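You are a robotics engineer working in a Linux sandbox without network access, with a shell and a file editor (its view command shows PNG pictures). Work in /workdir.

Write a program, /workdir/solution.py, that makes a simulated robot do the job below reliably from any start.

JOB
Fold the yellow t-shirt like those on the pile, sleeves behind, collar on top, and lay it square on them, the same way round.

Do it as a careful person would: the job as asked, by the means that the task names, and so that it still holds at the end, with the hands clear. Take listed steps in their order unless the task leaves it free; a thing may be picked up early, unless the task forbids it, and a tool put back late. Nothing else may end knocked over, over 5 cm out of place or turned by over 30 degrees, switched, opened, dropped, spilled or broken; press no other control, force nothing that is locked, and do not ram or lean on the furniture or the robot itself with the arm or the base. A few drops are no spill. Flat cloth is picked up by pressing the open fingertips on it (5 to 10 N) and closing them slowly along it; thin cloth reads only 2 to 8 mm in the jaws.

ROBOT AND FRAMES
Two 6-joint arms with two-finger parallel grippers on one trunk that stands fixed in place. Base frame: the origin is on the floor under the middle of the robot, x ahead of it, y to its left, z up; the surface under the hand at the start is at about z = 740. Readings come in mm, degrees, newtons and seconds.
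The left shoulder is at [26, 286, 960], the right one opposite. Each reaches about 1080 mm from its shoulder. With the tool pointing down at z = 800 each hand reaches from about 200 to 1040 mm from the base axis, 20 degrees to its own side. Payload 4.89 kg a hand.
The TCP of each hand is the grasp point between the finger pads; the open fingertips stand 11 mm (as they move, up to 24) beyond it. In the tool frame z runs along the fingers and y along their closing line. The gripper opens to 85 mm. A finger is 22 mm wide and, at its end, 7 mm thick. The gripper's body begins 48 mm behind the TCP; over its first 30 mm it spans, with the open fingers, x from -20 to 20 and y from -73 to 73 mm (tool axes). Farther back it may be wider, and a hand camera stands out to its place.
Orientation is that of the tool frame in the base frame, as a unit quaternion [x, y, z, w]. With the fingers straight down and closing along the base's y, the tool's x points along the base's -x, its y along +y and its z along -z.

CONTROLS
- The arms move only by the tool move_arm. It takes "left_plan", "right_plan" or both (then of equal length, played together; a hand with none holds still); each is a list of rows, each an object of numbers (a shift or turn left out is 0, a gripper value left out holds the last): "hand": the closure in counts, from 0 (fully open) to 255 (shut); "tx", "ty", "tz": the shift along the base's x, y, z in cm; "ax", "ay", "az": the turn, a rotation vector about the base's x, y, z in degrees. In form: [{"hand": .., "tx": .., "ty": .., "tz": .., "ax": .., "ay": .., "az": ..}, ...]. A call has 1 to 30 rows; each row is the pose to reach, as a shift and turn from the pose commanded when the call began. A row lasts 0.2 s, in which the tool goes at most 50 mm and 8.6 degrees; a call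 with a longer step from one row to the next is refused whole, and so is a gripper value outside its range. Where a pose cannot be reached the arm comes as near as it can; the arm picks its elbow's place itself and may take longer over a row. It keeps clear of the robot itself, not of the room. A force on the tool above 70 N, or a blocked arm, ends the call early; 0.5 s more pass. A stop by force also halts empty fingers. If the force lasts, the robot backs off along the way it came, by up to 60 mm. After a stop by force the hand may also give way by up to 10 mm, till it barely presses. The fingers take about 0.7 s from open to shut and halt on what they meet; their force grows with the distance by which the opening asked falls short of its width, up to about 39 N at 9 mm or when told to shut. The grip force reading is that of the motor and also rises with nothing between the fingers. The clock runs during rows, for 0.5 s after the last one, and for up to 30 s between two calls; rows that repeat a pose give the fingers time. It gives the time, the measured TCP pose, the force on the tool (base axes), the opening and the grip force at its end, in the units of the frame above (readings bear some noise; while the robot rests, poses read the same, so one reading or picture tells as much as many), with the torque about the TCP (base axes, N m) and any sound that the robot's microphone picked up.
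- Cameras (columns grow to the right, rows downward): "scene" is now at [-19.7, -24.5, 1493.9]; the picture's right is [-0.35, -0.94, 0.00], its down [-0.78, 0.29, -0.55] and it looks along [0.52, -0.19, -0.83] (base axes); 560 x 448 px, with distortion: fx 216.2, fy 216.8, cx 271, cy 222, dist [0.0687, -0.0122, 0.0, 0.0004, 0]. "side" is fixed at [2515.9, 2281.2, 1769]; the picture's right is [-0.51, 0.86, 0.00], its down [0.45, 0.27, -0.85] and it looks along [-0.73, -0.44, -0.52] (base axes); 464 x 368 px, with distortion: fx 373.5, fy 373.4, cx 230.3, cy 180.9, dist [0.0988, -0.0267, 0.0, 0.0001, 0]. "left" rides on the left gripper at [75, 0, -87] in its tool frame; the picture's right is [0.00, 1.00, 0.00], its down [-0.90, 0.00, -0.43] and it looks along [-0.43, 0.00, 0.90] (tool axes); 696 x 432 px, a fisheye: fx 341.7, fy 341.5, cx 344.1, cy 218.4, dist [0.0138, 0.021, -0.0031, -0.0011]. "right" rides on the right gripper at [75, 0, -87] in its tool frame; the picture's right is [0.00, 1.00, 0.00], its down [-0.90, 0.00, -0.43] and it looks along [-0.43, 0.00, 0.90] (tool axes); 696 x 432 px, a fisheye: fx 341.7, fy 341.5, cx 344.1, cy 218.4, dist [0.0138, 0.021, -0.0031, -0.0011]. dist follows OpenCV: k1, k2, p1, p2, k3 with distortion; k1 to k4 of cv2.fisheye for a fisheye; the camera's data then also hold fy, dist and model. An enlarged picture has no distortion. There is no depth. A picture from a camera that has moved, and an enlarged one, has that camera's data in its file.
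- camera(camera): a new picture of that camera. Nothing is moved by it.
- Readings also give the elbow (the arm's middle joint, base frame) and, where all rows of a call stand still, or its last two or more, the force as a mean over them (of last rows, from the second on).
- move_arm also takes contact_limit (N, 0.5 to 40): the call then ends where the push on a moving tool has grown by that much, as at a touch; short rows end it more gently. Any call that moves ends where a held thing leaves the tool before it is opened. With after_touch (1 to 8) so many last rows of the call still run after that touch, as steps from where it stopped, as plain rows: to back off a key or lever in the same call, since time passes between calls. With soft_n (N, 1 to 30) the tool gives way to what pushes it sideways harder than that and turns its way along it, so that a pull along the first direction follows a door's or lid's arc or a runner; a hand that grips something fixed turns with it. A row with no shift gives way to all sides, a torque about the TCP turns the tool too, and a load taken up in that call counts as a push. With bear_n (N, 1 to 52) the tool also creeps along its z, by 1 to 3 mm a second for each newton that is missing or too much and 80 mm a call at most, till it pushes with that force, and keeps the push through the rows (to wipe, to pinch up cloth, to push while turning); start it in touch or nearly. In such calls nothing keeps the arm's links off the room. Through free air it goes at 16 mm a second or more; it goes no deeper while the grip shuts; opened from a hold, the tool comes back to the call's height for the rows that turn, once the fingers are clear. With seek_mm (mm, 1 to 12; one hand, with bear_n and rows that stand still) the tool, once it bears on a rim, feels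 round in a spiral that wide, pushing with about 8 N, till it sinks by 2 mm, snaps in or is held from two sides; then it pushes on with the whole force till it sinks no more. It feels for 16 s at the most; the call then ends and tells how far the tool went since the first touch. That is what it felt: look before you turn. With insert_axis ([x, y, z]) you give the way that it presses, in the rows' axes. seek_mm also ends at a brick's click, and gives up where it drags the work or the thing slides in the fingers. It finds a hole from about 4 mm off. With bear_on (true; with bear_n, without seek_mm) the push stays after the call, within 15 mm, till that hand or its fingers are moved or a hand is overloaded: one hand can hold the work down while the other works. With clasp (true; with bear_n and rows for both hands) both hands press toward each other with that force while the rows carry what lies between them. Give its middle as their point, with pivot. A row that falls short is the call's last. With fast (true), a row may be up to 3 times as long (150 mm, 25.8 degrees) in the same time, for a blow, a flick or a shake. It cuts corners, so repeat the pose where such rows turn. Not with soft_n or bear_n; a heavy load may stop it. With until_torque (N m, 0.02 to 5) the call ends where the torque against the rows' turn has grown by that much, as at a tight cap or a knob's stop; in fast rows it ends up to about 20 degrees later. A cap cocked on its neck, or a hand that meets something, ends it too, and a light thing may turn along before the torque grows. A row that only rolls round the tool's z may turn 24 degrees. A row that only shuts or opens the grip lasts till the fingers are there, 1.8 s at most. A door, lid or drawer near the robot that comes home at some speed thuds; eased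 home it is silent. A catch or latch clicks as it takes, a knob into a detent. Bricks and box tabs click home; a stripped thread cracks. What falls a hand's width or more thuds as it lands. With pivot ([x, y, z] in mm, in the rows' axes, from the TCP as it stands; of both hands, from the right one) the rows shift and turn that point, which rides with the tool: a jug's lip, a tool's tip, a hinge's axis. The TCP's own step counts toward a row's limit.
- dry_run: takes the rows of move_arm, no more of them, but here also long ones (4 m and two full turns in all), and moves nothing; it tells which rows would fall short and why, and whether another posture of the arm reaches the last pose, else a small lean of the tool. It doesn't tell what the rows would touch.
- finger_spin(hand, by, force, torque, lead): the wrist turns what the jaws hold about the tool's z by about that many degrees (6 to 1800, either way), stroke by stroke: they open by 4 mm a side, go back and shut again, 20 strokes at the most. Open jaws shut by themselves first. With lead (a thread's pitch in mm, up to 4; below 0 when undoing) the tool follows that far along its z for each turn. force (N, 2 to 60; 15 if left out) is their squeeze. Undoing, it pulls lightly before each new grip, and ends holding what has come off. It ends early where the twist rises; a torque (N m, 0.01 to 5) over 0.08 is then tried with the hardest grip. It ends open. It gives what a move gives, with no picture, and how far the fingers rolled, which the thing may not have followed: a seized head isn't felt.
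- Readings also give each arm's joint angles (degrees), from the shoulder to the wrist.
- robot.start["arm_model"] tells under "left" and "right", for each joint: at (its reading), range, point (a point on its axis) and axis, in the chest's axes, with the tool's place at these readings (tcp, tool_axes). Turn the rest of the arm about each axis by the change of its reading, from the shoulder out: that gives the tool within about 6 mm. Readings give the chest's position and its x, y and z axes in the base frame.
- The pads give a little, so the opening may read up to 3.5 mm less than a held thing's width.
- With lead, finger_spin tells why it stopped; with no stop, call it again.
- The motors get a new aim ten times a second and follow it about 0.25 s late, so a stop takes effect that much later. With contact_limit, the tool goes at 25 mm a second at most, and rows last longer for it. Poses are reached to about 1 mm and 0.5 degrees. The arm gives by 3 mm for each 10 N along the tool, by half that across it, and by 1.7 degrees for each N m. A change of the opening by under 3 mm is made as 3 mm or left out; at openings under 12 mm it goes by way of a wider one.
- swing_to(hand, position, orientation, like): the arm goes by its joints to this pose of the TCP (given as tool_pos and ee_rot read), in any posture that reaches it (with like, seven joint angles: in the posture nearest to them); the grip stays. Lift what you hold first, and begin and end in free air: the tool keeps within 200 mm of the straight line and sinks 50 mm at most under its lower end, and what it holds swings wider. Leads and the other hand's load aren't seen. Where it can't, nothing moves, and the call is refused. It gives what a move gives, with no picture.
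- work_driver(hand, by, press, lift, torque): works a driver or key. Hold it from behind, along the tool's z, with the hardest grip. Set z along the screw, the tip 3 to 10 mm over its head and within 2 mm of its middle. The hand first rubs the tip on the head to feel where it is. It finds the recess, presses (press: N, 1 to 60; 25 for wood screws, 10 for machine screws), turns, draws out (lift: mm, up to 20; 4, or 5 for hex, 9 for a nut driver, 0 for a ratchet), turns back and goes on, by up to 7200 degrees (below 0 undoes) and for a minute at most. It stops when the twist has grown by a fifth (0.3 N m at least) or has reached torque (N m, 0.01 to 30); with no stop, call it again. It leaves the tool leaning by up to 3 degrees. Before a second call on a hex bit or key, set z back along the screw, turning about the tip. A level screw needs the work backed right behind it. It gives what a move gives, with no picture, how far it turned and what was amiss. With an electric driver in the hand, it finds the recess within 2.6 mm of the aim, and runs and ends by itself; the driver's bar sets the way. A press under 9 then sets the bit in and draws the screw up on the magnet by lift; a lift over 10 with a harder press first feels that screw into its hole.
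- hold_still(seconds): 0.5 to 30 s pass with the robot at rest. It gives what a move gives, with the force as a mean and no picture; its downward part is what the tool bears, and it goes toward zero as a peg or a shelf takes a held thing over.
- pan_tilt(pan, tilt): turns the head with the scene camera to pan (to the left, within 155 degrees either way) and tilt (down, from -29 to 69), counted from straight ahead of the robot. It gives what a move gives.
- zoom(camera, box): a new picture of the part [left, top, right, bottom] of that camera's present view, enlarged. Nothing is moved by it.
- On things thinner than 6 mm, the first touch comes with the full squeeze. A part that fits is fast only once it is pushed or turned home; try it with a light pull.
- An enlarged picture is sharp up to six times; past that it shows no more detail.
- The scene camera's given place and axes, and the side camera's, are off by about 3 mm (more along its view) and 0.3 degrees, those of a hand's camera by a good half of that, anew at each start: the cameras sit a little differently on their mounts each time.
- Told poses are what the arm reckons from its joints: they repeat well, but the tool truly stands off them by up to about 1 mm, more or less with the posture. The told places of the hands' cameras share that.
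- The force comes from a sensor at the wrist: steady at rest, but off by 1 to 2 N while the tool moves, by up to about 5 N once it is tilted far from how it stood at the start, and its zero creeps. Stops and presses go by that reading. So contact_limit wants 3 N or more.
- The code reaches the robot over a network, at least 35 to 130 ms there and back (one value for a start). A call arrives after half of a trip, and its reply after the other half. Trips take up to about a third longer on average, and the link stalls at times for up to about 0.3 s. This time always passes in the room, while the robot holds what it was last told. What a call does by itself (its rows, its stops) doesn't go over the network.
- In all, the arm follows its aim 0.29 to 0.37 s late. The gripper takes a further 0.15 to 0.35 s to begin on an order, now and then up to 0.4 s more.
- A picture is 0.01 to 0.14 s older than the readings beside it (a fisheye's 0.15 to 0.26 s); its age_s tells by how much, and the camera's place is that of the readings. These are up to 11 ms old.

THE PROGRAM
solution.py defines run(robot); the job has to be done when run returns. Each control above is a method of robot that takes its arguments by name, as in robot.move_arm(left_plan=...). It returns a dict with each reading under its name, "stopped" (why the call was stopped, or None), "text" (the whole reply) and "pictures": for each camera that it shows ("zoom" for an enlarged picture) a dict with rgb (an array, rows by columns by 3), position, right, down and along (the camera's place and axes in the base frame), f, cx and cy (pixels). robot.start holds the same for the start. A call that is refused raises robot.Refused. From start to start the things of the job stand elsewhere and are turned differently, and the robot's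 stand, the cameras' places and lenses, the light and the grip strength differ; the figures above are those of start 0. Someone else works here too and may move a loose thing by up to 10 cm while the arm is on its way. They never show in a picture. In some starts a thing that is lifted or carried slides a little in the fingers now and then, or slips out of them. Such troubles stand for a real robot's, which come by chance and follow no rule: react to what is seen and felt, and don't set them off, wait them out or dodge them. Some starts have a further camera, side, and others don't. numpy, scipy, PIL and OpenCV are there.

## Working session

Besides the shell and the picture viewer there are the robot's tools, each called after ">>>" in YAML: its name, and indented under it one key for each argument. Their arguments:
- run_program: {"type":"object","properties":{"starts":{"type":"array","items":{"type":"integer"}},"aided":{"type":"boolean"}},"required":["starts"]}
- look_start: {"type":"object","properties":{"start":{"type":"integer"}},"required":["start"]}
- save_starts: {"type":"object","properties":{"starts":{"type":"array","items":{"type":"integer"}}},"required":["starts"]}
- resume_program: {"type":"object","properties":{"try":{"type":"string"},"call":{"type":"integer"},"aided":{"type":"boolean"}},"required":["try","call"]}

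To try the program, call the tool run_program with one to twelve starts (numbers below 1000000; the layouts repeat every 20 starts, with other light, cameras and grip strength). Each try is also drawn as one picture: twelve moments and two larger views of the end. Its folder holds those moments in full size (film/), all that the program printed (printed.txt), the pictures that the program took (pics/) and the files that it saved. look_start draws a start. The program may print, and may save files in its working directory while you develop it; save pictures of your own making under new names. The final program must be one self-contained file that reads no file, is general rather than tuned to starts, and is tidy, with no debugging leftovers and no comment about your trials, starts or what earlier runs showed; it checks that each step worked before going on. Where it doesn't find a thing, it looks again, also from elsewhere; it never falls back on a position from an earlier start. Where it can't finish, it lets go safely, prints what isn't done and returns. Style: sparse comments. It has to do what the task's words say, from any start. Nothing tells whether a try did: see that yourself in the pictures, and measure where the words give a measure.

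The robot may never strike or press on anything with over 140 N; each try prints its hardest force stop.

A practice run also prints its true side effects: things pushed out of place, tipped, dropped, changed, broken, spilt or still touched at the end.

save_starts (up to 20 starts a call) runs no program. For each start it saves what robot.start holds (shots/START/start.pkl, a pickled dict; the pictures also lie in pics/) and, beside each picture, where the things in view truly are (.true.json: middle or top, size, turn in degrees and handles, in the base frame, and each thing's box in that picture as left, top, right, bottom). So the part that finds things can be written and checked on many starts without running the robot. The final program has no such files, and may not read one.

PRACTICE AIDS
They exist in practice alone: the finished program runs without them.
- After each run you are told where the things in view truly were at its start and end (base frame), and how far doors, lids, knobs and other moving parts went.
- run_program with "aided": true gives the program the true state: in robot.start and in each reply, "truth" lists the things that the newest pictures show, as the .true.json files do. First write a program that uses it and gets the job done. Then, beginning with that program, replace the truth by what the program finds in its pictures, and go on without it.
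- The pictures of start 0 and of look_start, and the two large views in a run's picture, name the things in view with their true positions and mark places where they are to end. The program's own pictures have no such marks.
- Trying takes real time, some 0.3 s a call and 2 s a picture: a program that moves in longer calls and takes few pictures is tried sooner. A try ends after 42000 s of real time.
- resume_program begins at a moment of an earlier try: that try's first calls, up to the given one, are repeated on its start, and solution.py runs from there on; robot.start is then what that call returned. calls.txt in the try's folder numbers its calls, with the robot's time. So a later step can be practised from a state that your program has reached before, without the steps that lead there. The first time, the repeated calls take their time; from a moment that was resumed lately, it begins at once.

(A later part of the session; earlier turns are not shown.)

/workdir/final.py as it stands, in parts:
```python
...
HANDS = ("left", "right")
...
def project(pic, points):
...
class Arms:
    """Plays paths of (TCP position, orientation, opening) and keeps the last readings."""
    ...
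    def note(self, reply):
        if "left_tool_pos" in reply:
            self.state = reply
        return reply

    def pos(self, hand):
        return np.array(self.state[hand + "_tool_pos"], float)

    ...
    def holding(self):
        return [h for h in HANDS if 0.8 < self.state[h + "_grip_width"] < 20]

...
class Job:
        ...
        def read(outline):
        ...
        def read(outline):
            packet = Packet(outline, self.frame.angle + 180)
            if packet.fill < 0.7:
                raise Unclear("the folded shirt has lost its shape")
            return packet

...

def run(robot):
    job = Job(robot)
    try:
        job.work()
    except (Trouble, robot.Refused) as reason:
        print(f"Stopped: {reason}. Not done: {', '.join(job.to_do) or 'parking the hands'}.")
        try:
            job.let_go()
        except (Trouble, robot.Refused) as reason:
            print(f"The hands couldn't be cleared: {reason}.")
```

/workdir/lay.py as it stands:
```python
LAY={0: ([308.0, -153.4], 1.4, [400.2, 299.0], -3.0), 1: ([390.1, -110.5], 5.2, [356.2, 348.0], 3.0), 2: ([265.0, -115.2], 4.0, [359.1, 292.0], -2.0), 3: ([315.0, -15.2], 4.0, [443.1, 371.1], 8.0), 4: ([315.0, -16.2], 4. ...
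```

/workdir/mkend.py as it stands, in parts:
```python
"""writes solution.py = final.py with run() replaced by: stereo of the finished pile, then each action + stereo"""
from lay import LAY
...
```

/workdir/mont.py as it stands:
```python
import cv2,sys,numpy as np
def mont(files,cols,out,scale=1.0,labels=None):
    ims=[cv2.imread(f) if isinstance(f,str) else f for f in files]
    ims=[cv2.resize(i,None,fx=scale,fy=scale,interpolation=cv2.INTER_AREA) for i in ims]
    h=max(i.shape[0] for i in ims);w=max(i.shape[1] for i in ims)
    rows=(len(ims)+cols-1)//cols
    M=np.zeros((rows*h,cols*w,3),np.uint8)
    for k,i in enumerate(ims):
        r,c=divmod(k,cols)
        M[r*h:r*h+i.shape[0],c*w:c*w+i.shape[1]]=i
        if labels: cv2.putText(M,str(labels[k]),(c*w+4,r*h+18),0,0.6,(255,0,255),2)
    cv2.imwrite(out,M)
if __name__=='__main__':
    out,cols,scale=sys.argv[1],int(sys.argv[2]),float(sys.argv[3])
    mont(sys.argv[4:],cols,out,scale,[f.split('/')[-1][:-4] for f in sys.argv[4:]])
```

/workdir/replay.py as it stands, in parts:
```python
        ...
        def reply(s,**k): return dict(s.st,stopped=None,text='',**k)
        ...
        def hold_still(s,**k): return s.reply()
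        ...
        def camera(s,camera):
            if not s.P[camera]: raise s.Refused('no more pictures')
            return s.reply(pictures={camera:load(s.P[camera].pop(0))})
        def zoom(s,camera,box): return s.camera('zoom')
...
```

View /workdir/v/a.png

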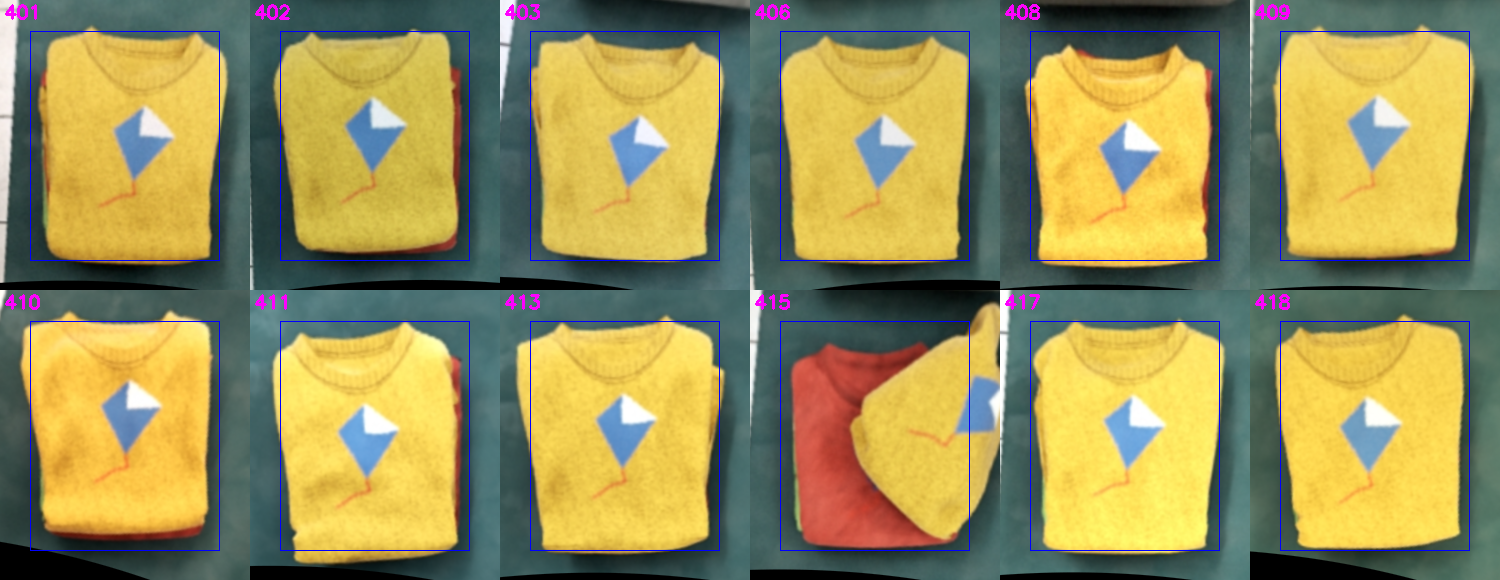

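```bash
cd /workdir && cat > mkpeek.py <<'E'
"""solution.py = print the resumed reply, then zoom on the hands from the head (and side, hands)"""
s=open('final.py').read(); s=s[:s.index('def run(robot):')]
s+='''
def run(robot):
    st=robot.start; print(st.get("stopped")); print(st.get("text","")[:1100])
    job=Job(robot); a=job.arms
    a.note(robot.hold_still(seconds=1.0)); print({h:a.state[h+"_grip_width"] for h in HANDS})
    c=(a.pos("left")+a.pos("right"))/2-110*Z
    for cam,r in(("scene",70),("side",32)):
        try:
            p=a.note(robot.camera(camera=cam))["pictures"][cam]; col,row=project(p,c)
            robot.zoom(camera=cam,box=[int(col-r),int(row-r),int(col+r),int(row+r)])
        except robot.Refused as e: print(e)
    for h in HANDS: robot.camera(camera=h)
'''
open('solution.py','w').write(s)
E
python3 mkpeek.py
```

```text
(no output)
```

>>> resume_program:
  try: "055_start415"
  call: 111

```text
start 415: the program ran to its end; ended at 122 s after 7 calls; force stops 0; side effects: child tee is still touched; picture: runs/056_start415/film.png
truly, at the start (base frame, mm): yellow t-shirt middle [534.0, -50.0, 742.0], its own corners (two of the hem, then the upper outer ends) [[753.0, 132.0, 742.0], [777.0, -200.0, 742.0], [437.0, -310.0, 743.0], [402.0, 193.0, 743.0]], the middle of its top edge [332.0, -65.0, 742.0], 100% lying open; folded t-shirt middle [554.0, 338.0, 771.0], turned -85.0 degrees; folded t-shirt middle [566.0, 346.0, 750.0], turned -87.0 degrees; jam jar middle [593.0, -459.0, 773.0], turned -90.0 degrees; jam jar middle [514.0, -502.0, 773.0], turned -90.0 degrees; jar clip middle [438.0, -464.0, 760.0], turned -84.0 degrees; washing basket middle [840.0, 315.0, 777.0], turned -88.0 degrees; jam jar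 middle [593.0, -545.0, 773.0], turned -90.0 degrees; jam jar middle [514.0, -588.0, 773.0], turned -90.0 degrees; jar clip middle [438.0, -560.0, 760.0], turned -94.0 degrees; jar clip middle [359.0, -512.0, 760.0], turned -97.0 degrees; jam jar middle [593.0, -631.0, 773.0], turned -90.0 degrees
truly, at the end (base frame, mm): yellow t-shirt middle [488.0, 118.0, 872.0], its own corners (two of the hem, then the upper outer ends) [[472.0, 77.0, 742.0], [484.0, 72.0, 815.0], [491.0, 137.0, 831.0], [466.0, 231.0, 742.0]], the middle of its top edge [540.0, 53.0, 798.0], 14% lying open; folded t-shirt middle [554.0, 338.0, 771.0], turned -85.0 degrees; folded t-shirt middle [566.0, 346.0, 750.0], turned -87.0 degrees
stopped in row 10 (left hand): the held thing left the tool; the commanded pose is now the measured one
clock: 119.6
left_tool_pos: [466.4, 219.1, 1031.7]
left_ee_rot: [0.663, 0.698, 0.137, 0.235]
left_force: [0.6, -0.4, -0.5]
left_wrist_torque: [0.08, 0.04, 0.0]
left_grip_width: 0.0
left_gripper_force: 15.4
left_joint angles: [7.4, -18.0, 0.0, 135.1, 148.5, 87.0, -78.7]
left_elbow: [-71.0, 430.0, 1364.0]
right_tool_pos: [478.5, 84.8, 1031.5]
right_ee_rot: [0.728, -0.63, 0.108, -0.248]
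right_force: [-0.9, -0.2, 0.4]
right_wrist_torque: [0.05, -0.08, 0.01]
right_grip_width: 6.3
right_gripper_force: 6.8
right_joint angles: [41.7, 13.0, 0.0, 105.5, 148.9, 98.3, -58.9]
right_elbow: [127.0, -350.8, 1374.1]
left joints allow a turn about the tool's z of: [90.0, -250.0]
right joints allow a turn about the tool's z of: [230.0, -110.0]
chest position: [-0.1, 0.0, 960.1]
chest axes: [[1.0, 0.0001, -0.0001], [-0.0001, 1.0, -0.0001], [0.0001, 0.0001, 1.0]]
head pan, tilt: [0.1, 52.1]
stopped in row 10 (left hand): the held thing left the tool; the commanded pose is now the measured one
{'left': 0.0, 'right': 6.3}
```

```bash
cd /workdir && cp final.py solution.py && ls runs/056_start415/pics | grep png | tr '\n' ' ' && python3 mont.py v/b.png 3 0.75 runs/055_start415/pics/110_left.png runs/055_start415/pics/111_right.png runs/055_start415/pics/118_scene.png $(ls runs/056_start415/pics/*_zoom.png runs/056_start415/pics/*_left.png runs/056_start415/pics/*_right.png | grep -v /000_)
```

```text
133_scene.png 134_zoom.png 135_side.png 136_zoom.png 137_left.png 138_right.png 
```

View /workdir/v/b.png

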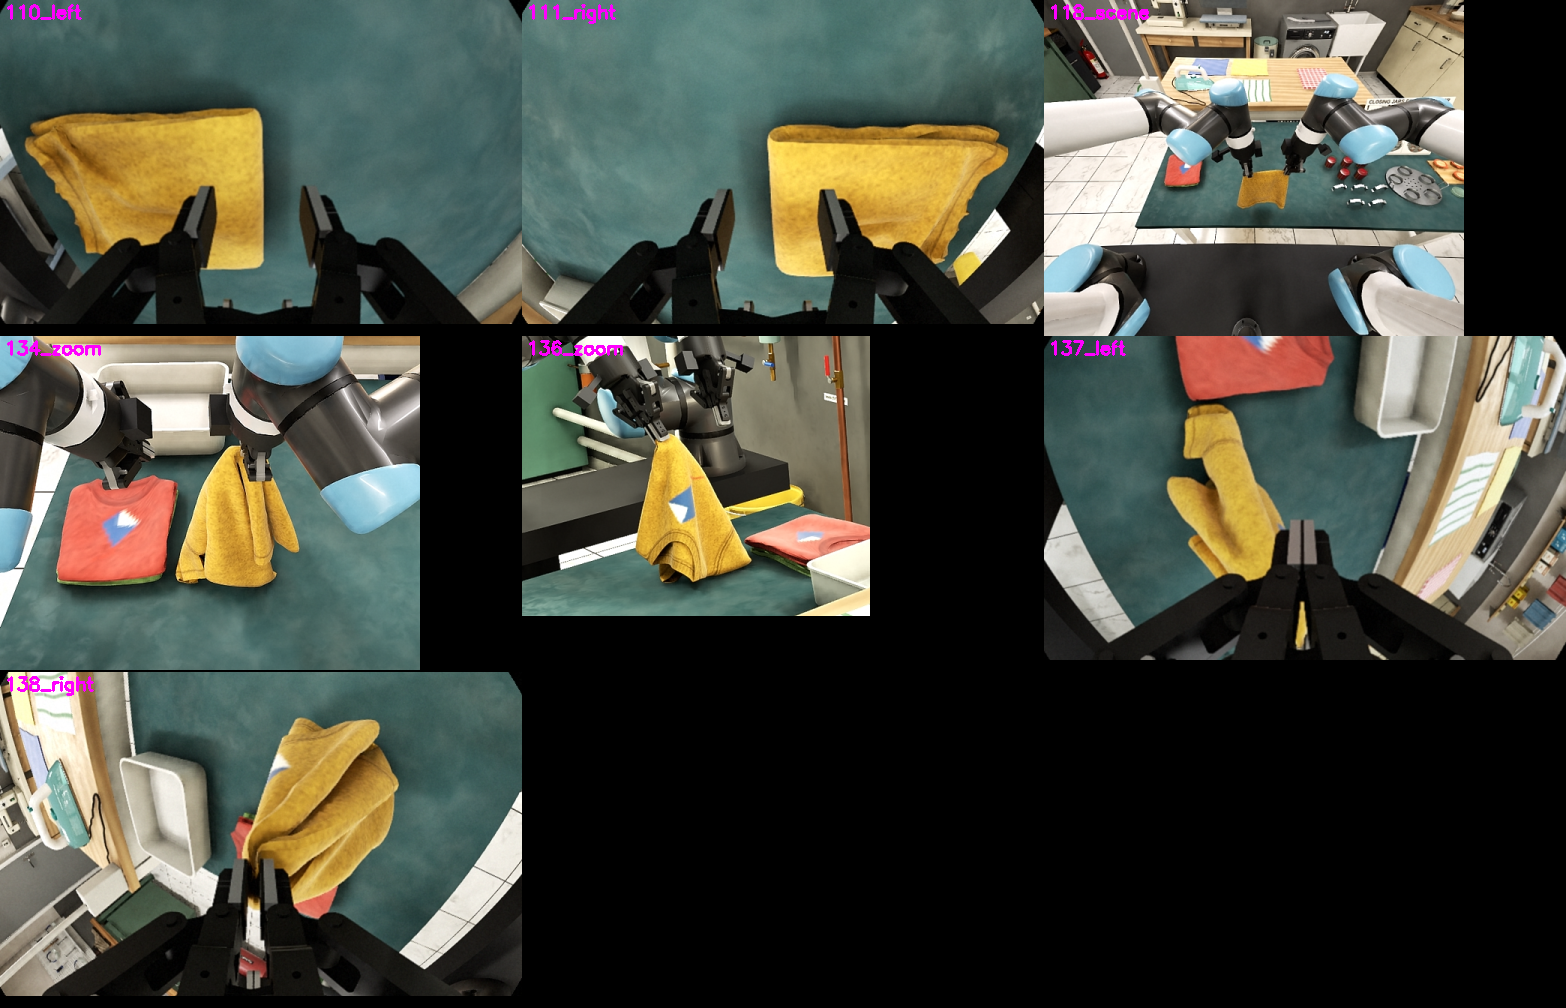

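```bash
cd /workdir && md5sum solution.py final.py final_055.py && cat > mkread.py <<'E'
"""solution.py = print the grip readings of the resumed reply and zoom on the jaws"""
open('solution.py','w').write('''
def run(robot):
    st=robot.start
    print(st.get("stopped"),{k:v for k,v in st.items() if "grip" in k or k.endswith("_force") or k=="clock" or k.endswith("tool_pos")})
    for h in ("left","right"): robot.zoom(camera=h,box=[224,170,464,400])
''')
E
python3 mkread.py
```

```text
5e504a1632aa28a861b0f0b9d94d86c0  solution.py
5e504a1632aa28a861b0f0b9d94d86c0  final.py
5e504a1632aa28a861b0f0b9d94d86c0  final_055.py
```

>>> resume_program:
  try: "055_start415"
  call: 104

```text
start 415: the program ran to its end; ended at 112 s after 2 calls; force stops 0; side effects: child tee is still touched; picture: runs/057_start415/film.png
truly, at the start (base frame, mm): yellow t-shirt middle [534.0, -50.0, 742.0], its own corners (two of the hem, then the upper outer ends) [[753.0, 132.0, 742.0], [777.0, -200.0, 742.0], [437.0, -310.0, 743.0], [402.0, 193.0, 743.0]], the middle of its top edge [332.0, -65.0, 742.0], 100% lying open; folded t-shirt middle [554.0, 338.0, 771.0], turned -85.0 degrees; folded t-shirt middle [566.0, 346.0, 750.0], turned -87.0 degrees; jam jar middle [593.0, -459.0, 773.0], turned -90.0 degrees; jam jar middle [514.0, -502.0, 773.0], turned -90.0 degrees; jar clip middle [438.0, -464.0, 760.0], turned -84.0 degrees; washing basket middle [840.0, 315.0, 777.0], turned -88.0 degrees; jam jar middle [593.0, -545.0, 773.0], turned -90.0 degrees; jam jar middle [514.0, -588.0, 773.0], turned -90.0 degrees; jar clip middle [438.0, -560.0, 760.0], turned -94.0 degrees; jar clip middle [359.0, -512.0, 760.0], turned -97.0 degrees; jam jar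 middle [593.0, -631.0, 773.0], turned -90.0 degrees
truly, at the end (base frame, mm): yellow t-shirt middle [423.0, -61.0, 751.0], its own corners (two of the hem, then the upper outer ends) [[318.0, -53.0, 745.0], [322.0, -84.0, 744.0], [398.0, -4.0, 749.0], [397.0, -134.0, 752.0]], the middle of its top edge [316.0, -67.0, 742.0], 23% lying open; folded t-shirt middle [554.0, 338.0, 771.0], turned -85.0 degrees; jar clip middle [438.0, -464.0, 760.0], turned -84.0 degrees; jam jar middle [593.0, -459.0, 773.0], turned -90.0 degrees; folded t-shirt middle [566.0, 346.0, 750.0], turned -87.0 degrees; jam jar middle [514.0, -502.0, 773.0], turned -90.0 degrees; jar clip middle [359.0, -512.0, 760.0], turned -97.0 degrees; jam jar middle [593.0, -545.0, 773.0], turned -90.0 degrees; jar clip middle [438.0, -560.0, 760.0], turned -94.0 degrees
None {'clock': 112.1, 'left_tool_pos': [487.8, 3.8, 773.4], 'left_force': [2.3, -0.2, 6.5], 'left_grip_width': 7.7, 'left_gripper_force': 6.4, 'right_tool_pos': [503.3, -126.4, 772.0], 'right_force': [1.6, 0.4, 6.4], 'right_grip_width': 7.3, 'right_gripper_force': 8.8}
```

>>> resume_program:
  try: "055_start415"
  call: 106

```text
start 415: the program ran to its end; ended at 117 s after 2 calls; force stops 0; side effects: child tee is still touched; picture: runs/058_start415/film.png
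truly, at the start (base frame, mm): yellow t-shirt middle [534.0, -50.0, 742.0], its own corners (two of the hem, then the upper outer ends) [[753.0, 132.0, 742.0], [777.0, -200.0, 742.0], [437.0, -310.0, 743.0], [402.0, 193.0, 743.0]], the middle of its top edge [332.0, -65.0, 742.0], 100% lying open; folded t-shirt middle [554.0, 338.0, 771.0], turned -85.0 degrees; folded t-shirt middle [566.0, 346.0, 750.0], turned -87.0 degrees; jam jar middle [593.0, -459.0, 773.0], turned -90.0 degrees; jam jar middle [514.0, -502.0, 773.0], turned -90.0 degrees; jar clip middle [438.0, -464.0, 760.0], turned -84.0 degrees; washing basket middle [840.0, 315.0, 777.0], turned -88.0 degrees; jam jar middle [593.0, -545.0, 773.0], turned -90.0 degrees; jam jar middle [514.0, -588.0, 773.0], turned -90.0 degrees; jar clip middle [438.0, -560.0, 760.0], turned -94.0 degrees; jar clip middle [359.0, -512.0, 760.0], turned -97.0 degrees; jam jar middle [593.0, -631.0, 773.0], turned -90.0 degrees
truly, at the end (base frame, mm): yellow t-shirt middle [336.0, -65.0, 915.0], its own corners (two of the hem, then the upper outer ends) [[326.0, 33.0, 814.0], [327.0, -123.0, 822.0], [344.0, -21.0, 864.0], [337.0, -100.0, 837.0]], the middle of its top edge [359.0, -76.0, 796.0], 9% lying open; jar clip middle [438.0, -464.0, 760.0], turned -84.0 degrees
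None {'clock': 116.2, 'left_tool_pos': [332.7, -6.4, 1034.9], 'left_force': [0.5, -0.5, -0.7], 'left_grip_width': 5.9, 'left_gripper_force': 2.8, 'right_tool_pos': [344.2, -141.6, 1035.8], 'right_force': [0.1, 0.9, 0.1], 'right_grip_width': 6.6, 'right_gripper_force': 7.2}
```

```bash
cd /workdir && cp final.py solution.py && python3 mont.py v/b.png 4 0.8 $(ls runs/057_start415/pics/*_zoom.png runs/058_start415/pics/*_zoom.png); cat mkinj.py | head -80
```

```text
"""solution.py = final.py + injected faults, chosen by layout"""
import sys
from lay import LAY
def make(table):
    s=open('final.py').read()
    s+=f'''
LAY={LAY!r}
TABLE_INJ={table!r}
S={{'phase':None,'inj':None}}
def _phase(name):
    old=getattr(Job,name)
    def new(self,*a):
        S['phase']=name; S['job']=self; S['haul']=0
        if S['inj'] is None and self.pile is not None:
            k=min(LAY,key=lambda k:np.linalg.norm(self.pile.frame.origin[:2]-LAY[k][2])+np.linalg.norm(S['o']-LAY[k][0])); S['inj']=TABLE_INJ.get(k,()); print('INJ',k,S['inj'])
        return old(self,*a)
    setattr(Job,name,new)
for n in('fold_first_side','fold_second_side','check_side','fold_across','stack'): _phase(n)
def due(kind):
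    i=S['inj']
    return i and i[0]==kind and i[1]==S['phase']
_cal=Eyes.calibrate
def cal(self,shirt): S['o']=shirt.frame.origin[:2]; return _cal(self,shirt)
Eyes.calibrate=cal
_out=Eyes.outline
def out(self,colour,z):
    o=_out(self,colour,z)
    if colour=='yellow' and due('shirt'): o=o+S['inj'][2]; S['inj']=()
    return o
Eyes.outline=out
_mp=Job.measure_pile
def mp(self):
    _mp(self)
    if due('pile'):
        d=S['inj'][2]; S['inj']=(); p=self.pile; m=p.frame.local(p.outline); p.frame=Frame(p.frame.origin[:2]+d[:2],p.frame.angle+d[2]); p.outline=p.frame.world(m)
Job.measure_pile=mp
_play=Arms.play
def play(self,paths,step=46):
    if sys._getframe(1).f_code.co_name=='haul' and due('slip'):
        S['haul']+=1
        _,_,nth,hands,row=S['inj']
        if S['haul']==nth:
            S['inj']=(); _play(self,{{h:p[:row] for h,p in paths.items()}},step)
            _play(self,{{h:[(self.pos(h)+self.rot(h).apply([0,0,-d]),self.rot(h),w) for d,w in((0,25),(0,25),(10,25),(25,25),(25,25),(25,0),(25,0),(25,0))] for h in hands}})
            print('slipped',self.holding()); raise Stopped('the held thing left the tool')
    return _play(self,paths,step)
Arms.play=play
import sys
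_ir=Job.in_reach
def ir(self,paths,away):
    if due('short') and sys._getframe(1).f_code.co_name=='carry': S['inj']=(); print('forced'); return True
    r=_ir(self,paths,away)
    if S['phase']=='stack': print(int(r),len(paths['left']),end='; ')
    return r
Job.in_reach=ir
'''
    open('solution.py','w').write(s)
if __name__=='__main__':
    make({3:('shirt','fold_first_side',(60,-50)),5:('shirt','fold_second_side',(-40,30)),7:('shirt','fold_across',(-50,10)),9:('shirt','stack',(20,-70)),
      14:('pile','stack',(-50,-60,8)),15:('slip','fold_first_side',1,['left'],6),16:('slip','fold_second_side',1,['left'],5),
      17:('slip','fold_across',1,['right'],7),19:('slip','stack',1,['left'],5),6:('slip','stack',2,['right'],1),2:('slip','stack',3,['left'],7),12:('slip','fold_across',1,['left'],16)})
```

View /workdir/v/b.png

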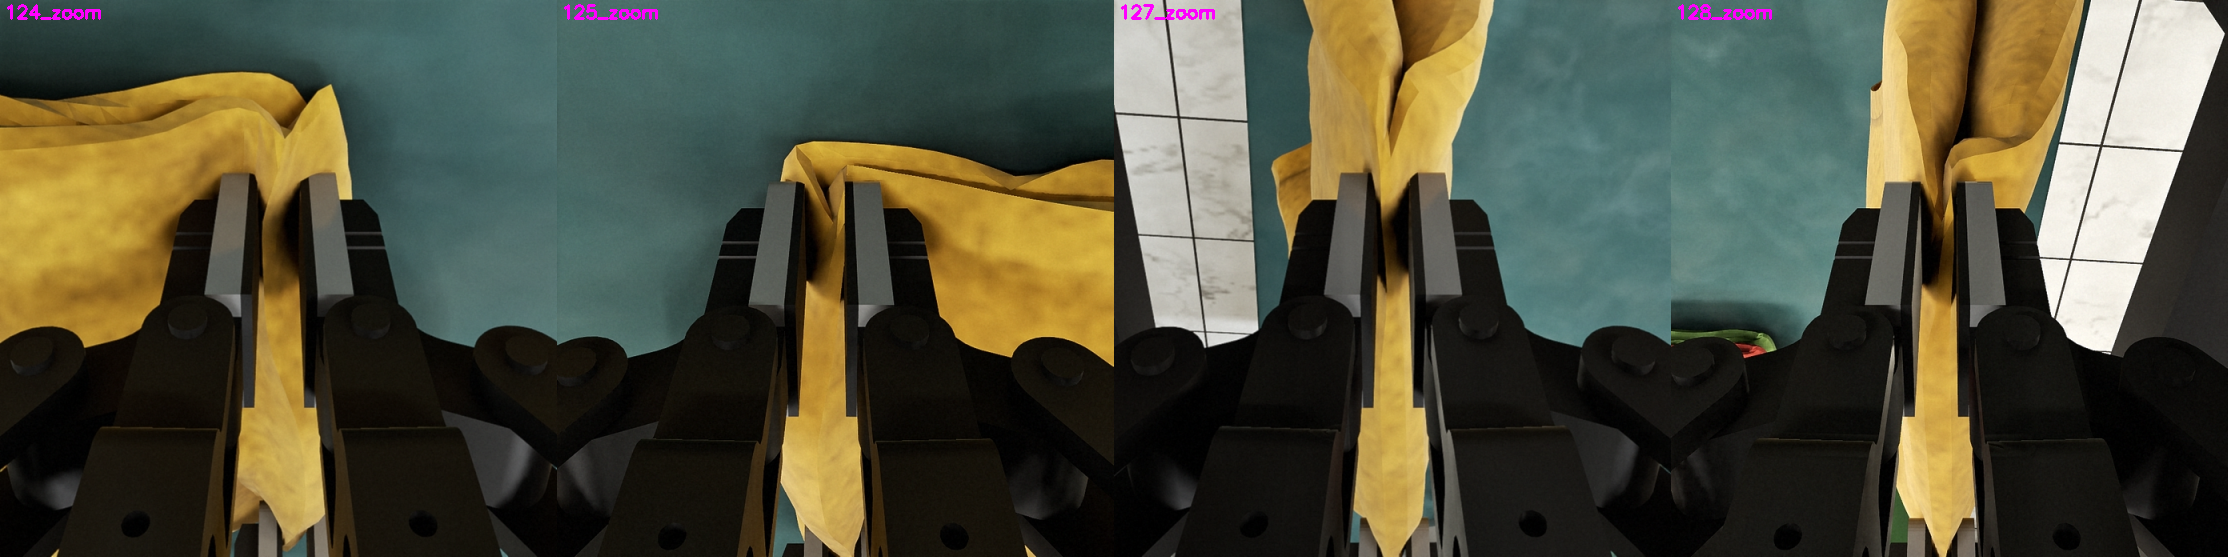

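```bash
cd /workdir && cat > mklog.py <<'E'
"""solution.py = final.py + a log of the grip readings, saved to a file in the try's folder"""
s=open('final.py').read()
s+='''
import sys
_note=Arms.note
def note(self,reply):
    r=_note(self,reply)
    if "left_tool_pos" in reply and self.holding():
        names=[]; fr=sys._getframe(1)
        while fr: names.append(fr.f_code.co_name); fr=fr.f_back
        ph=[n for n in names if n in("fold_first_side","fold_second_side","check_side","fold_across","stack")]
        with open("grip.txt","a") as f:
            print(reply["clock"],ph[0] if ph else "-",names[0],*[reply[h+k] for h in HANDS for k in("_grip_width","_gripper_force")],
                  round(float(np.linalg.norm(self.pos("left")-self.pos("right"))),1),reply["left_force"],reply["right_force"],file=f)
    return r
Arms.note=note
'''
open('solution.py','w').write(s)
E
python3 mklog.py && python3 -m py_compile solution.py
```

```text
(no output)
```

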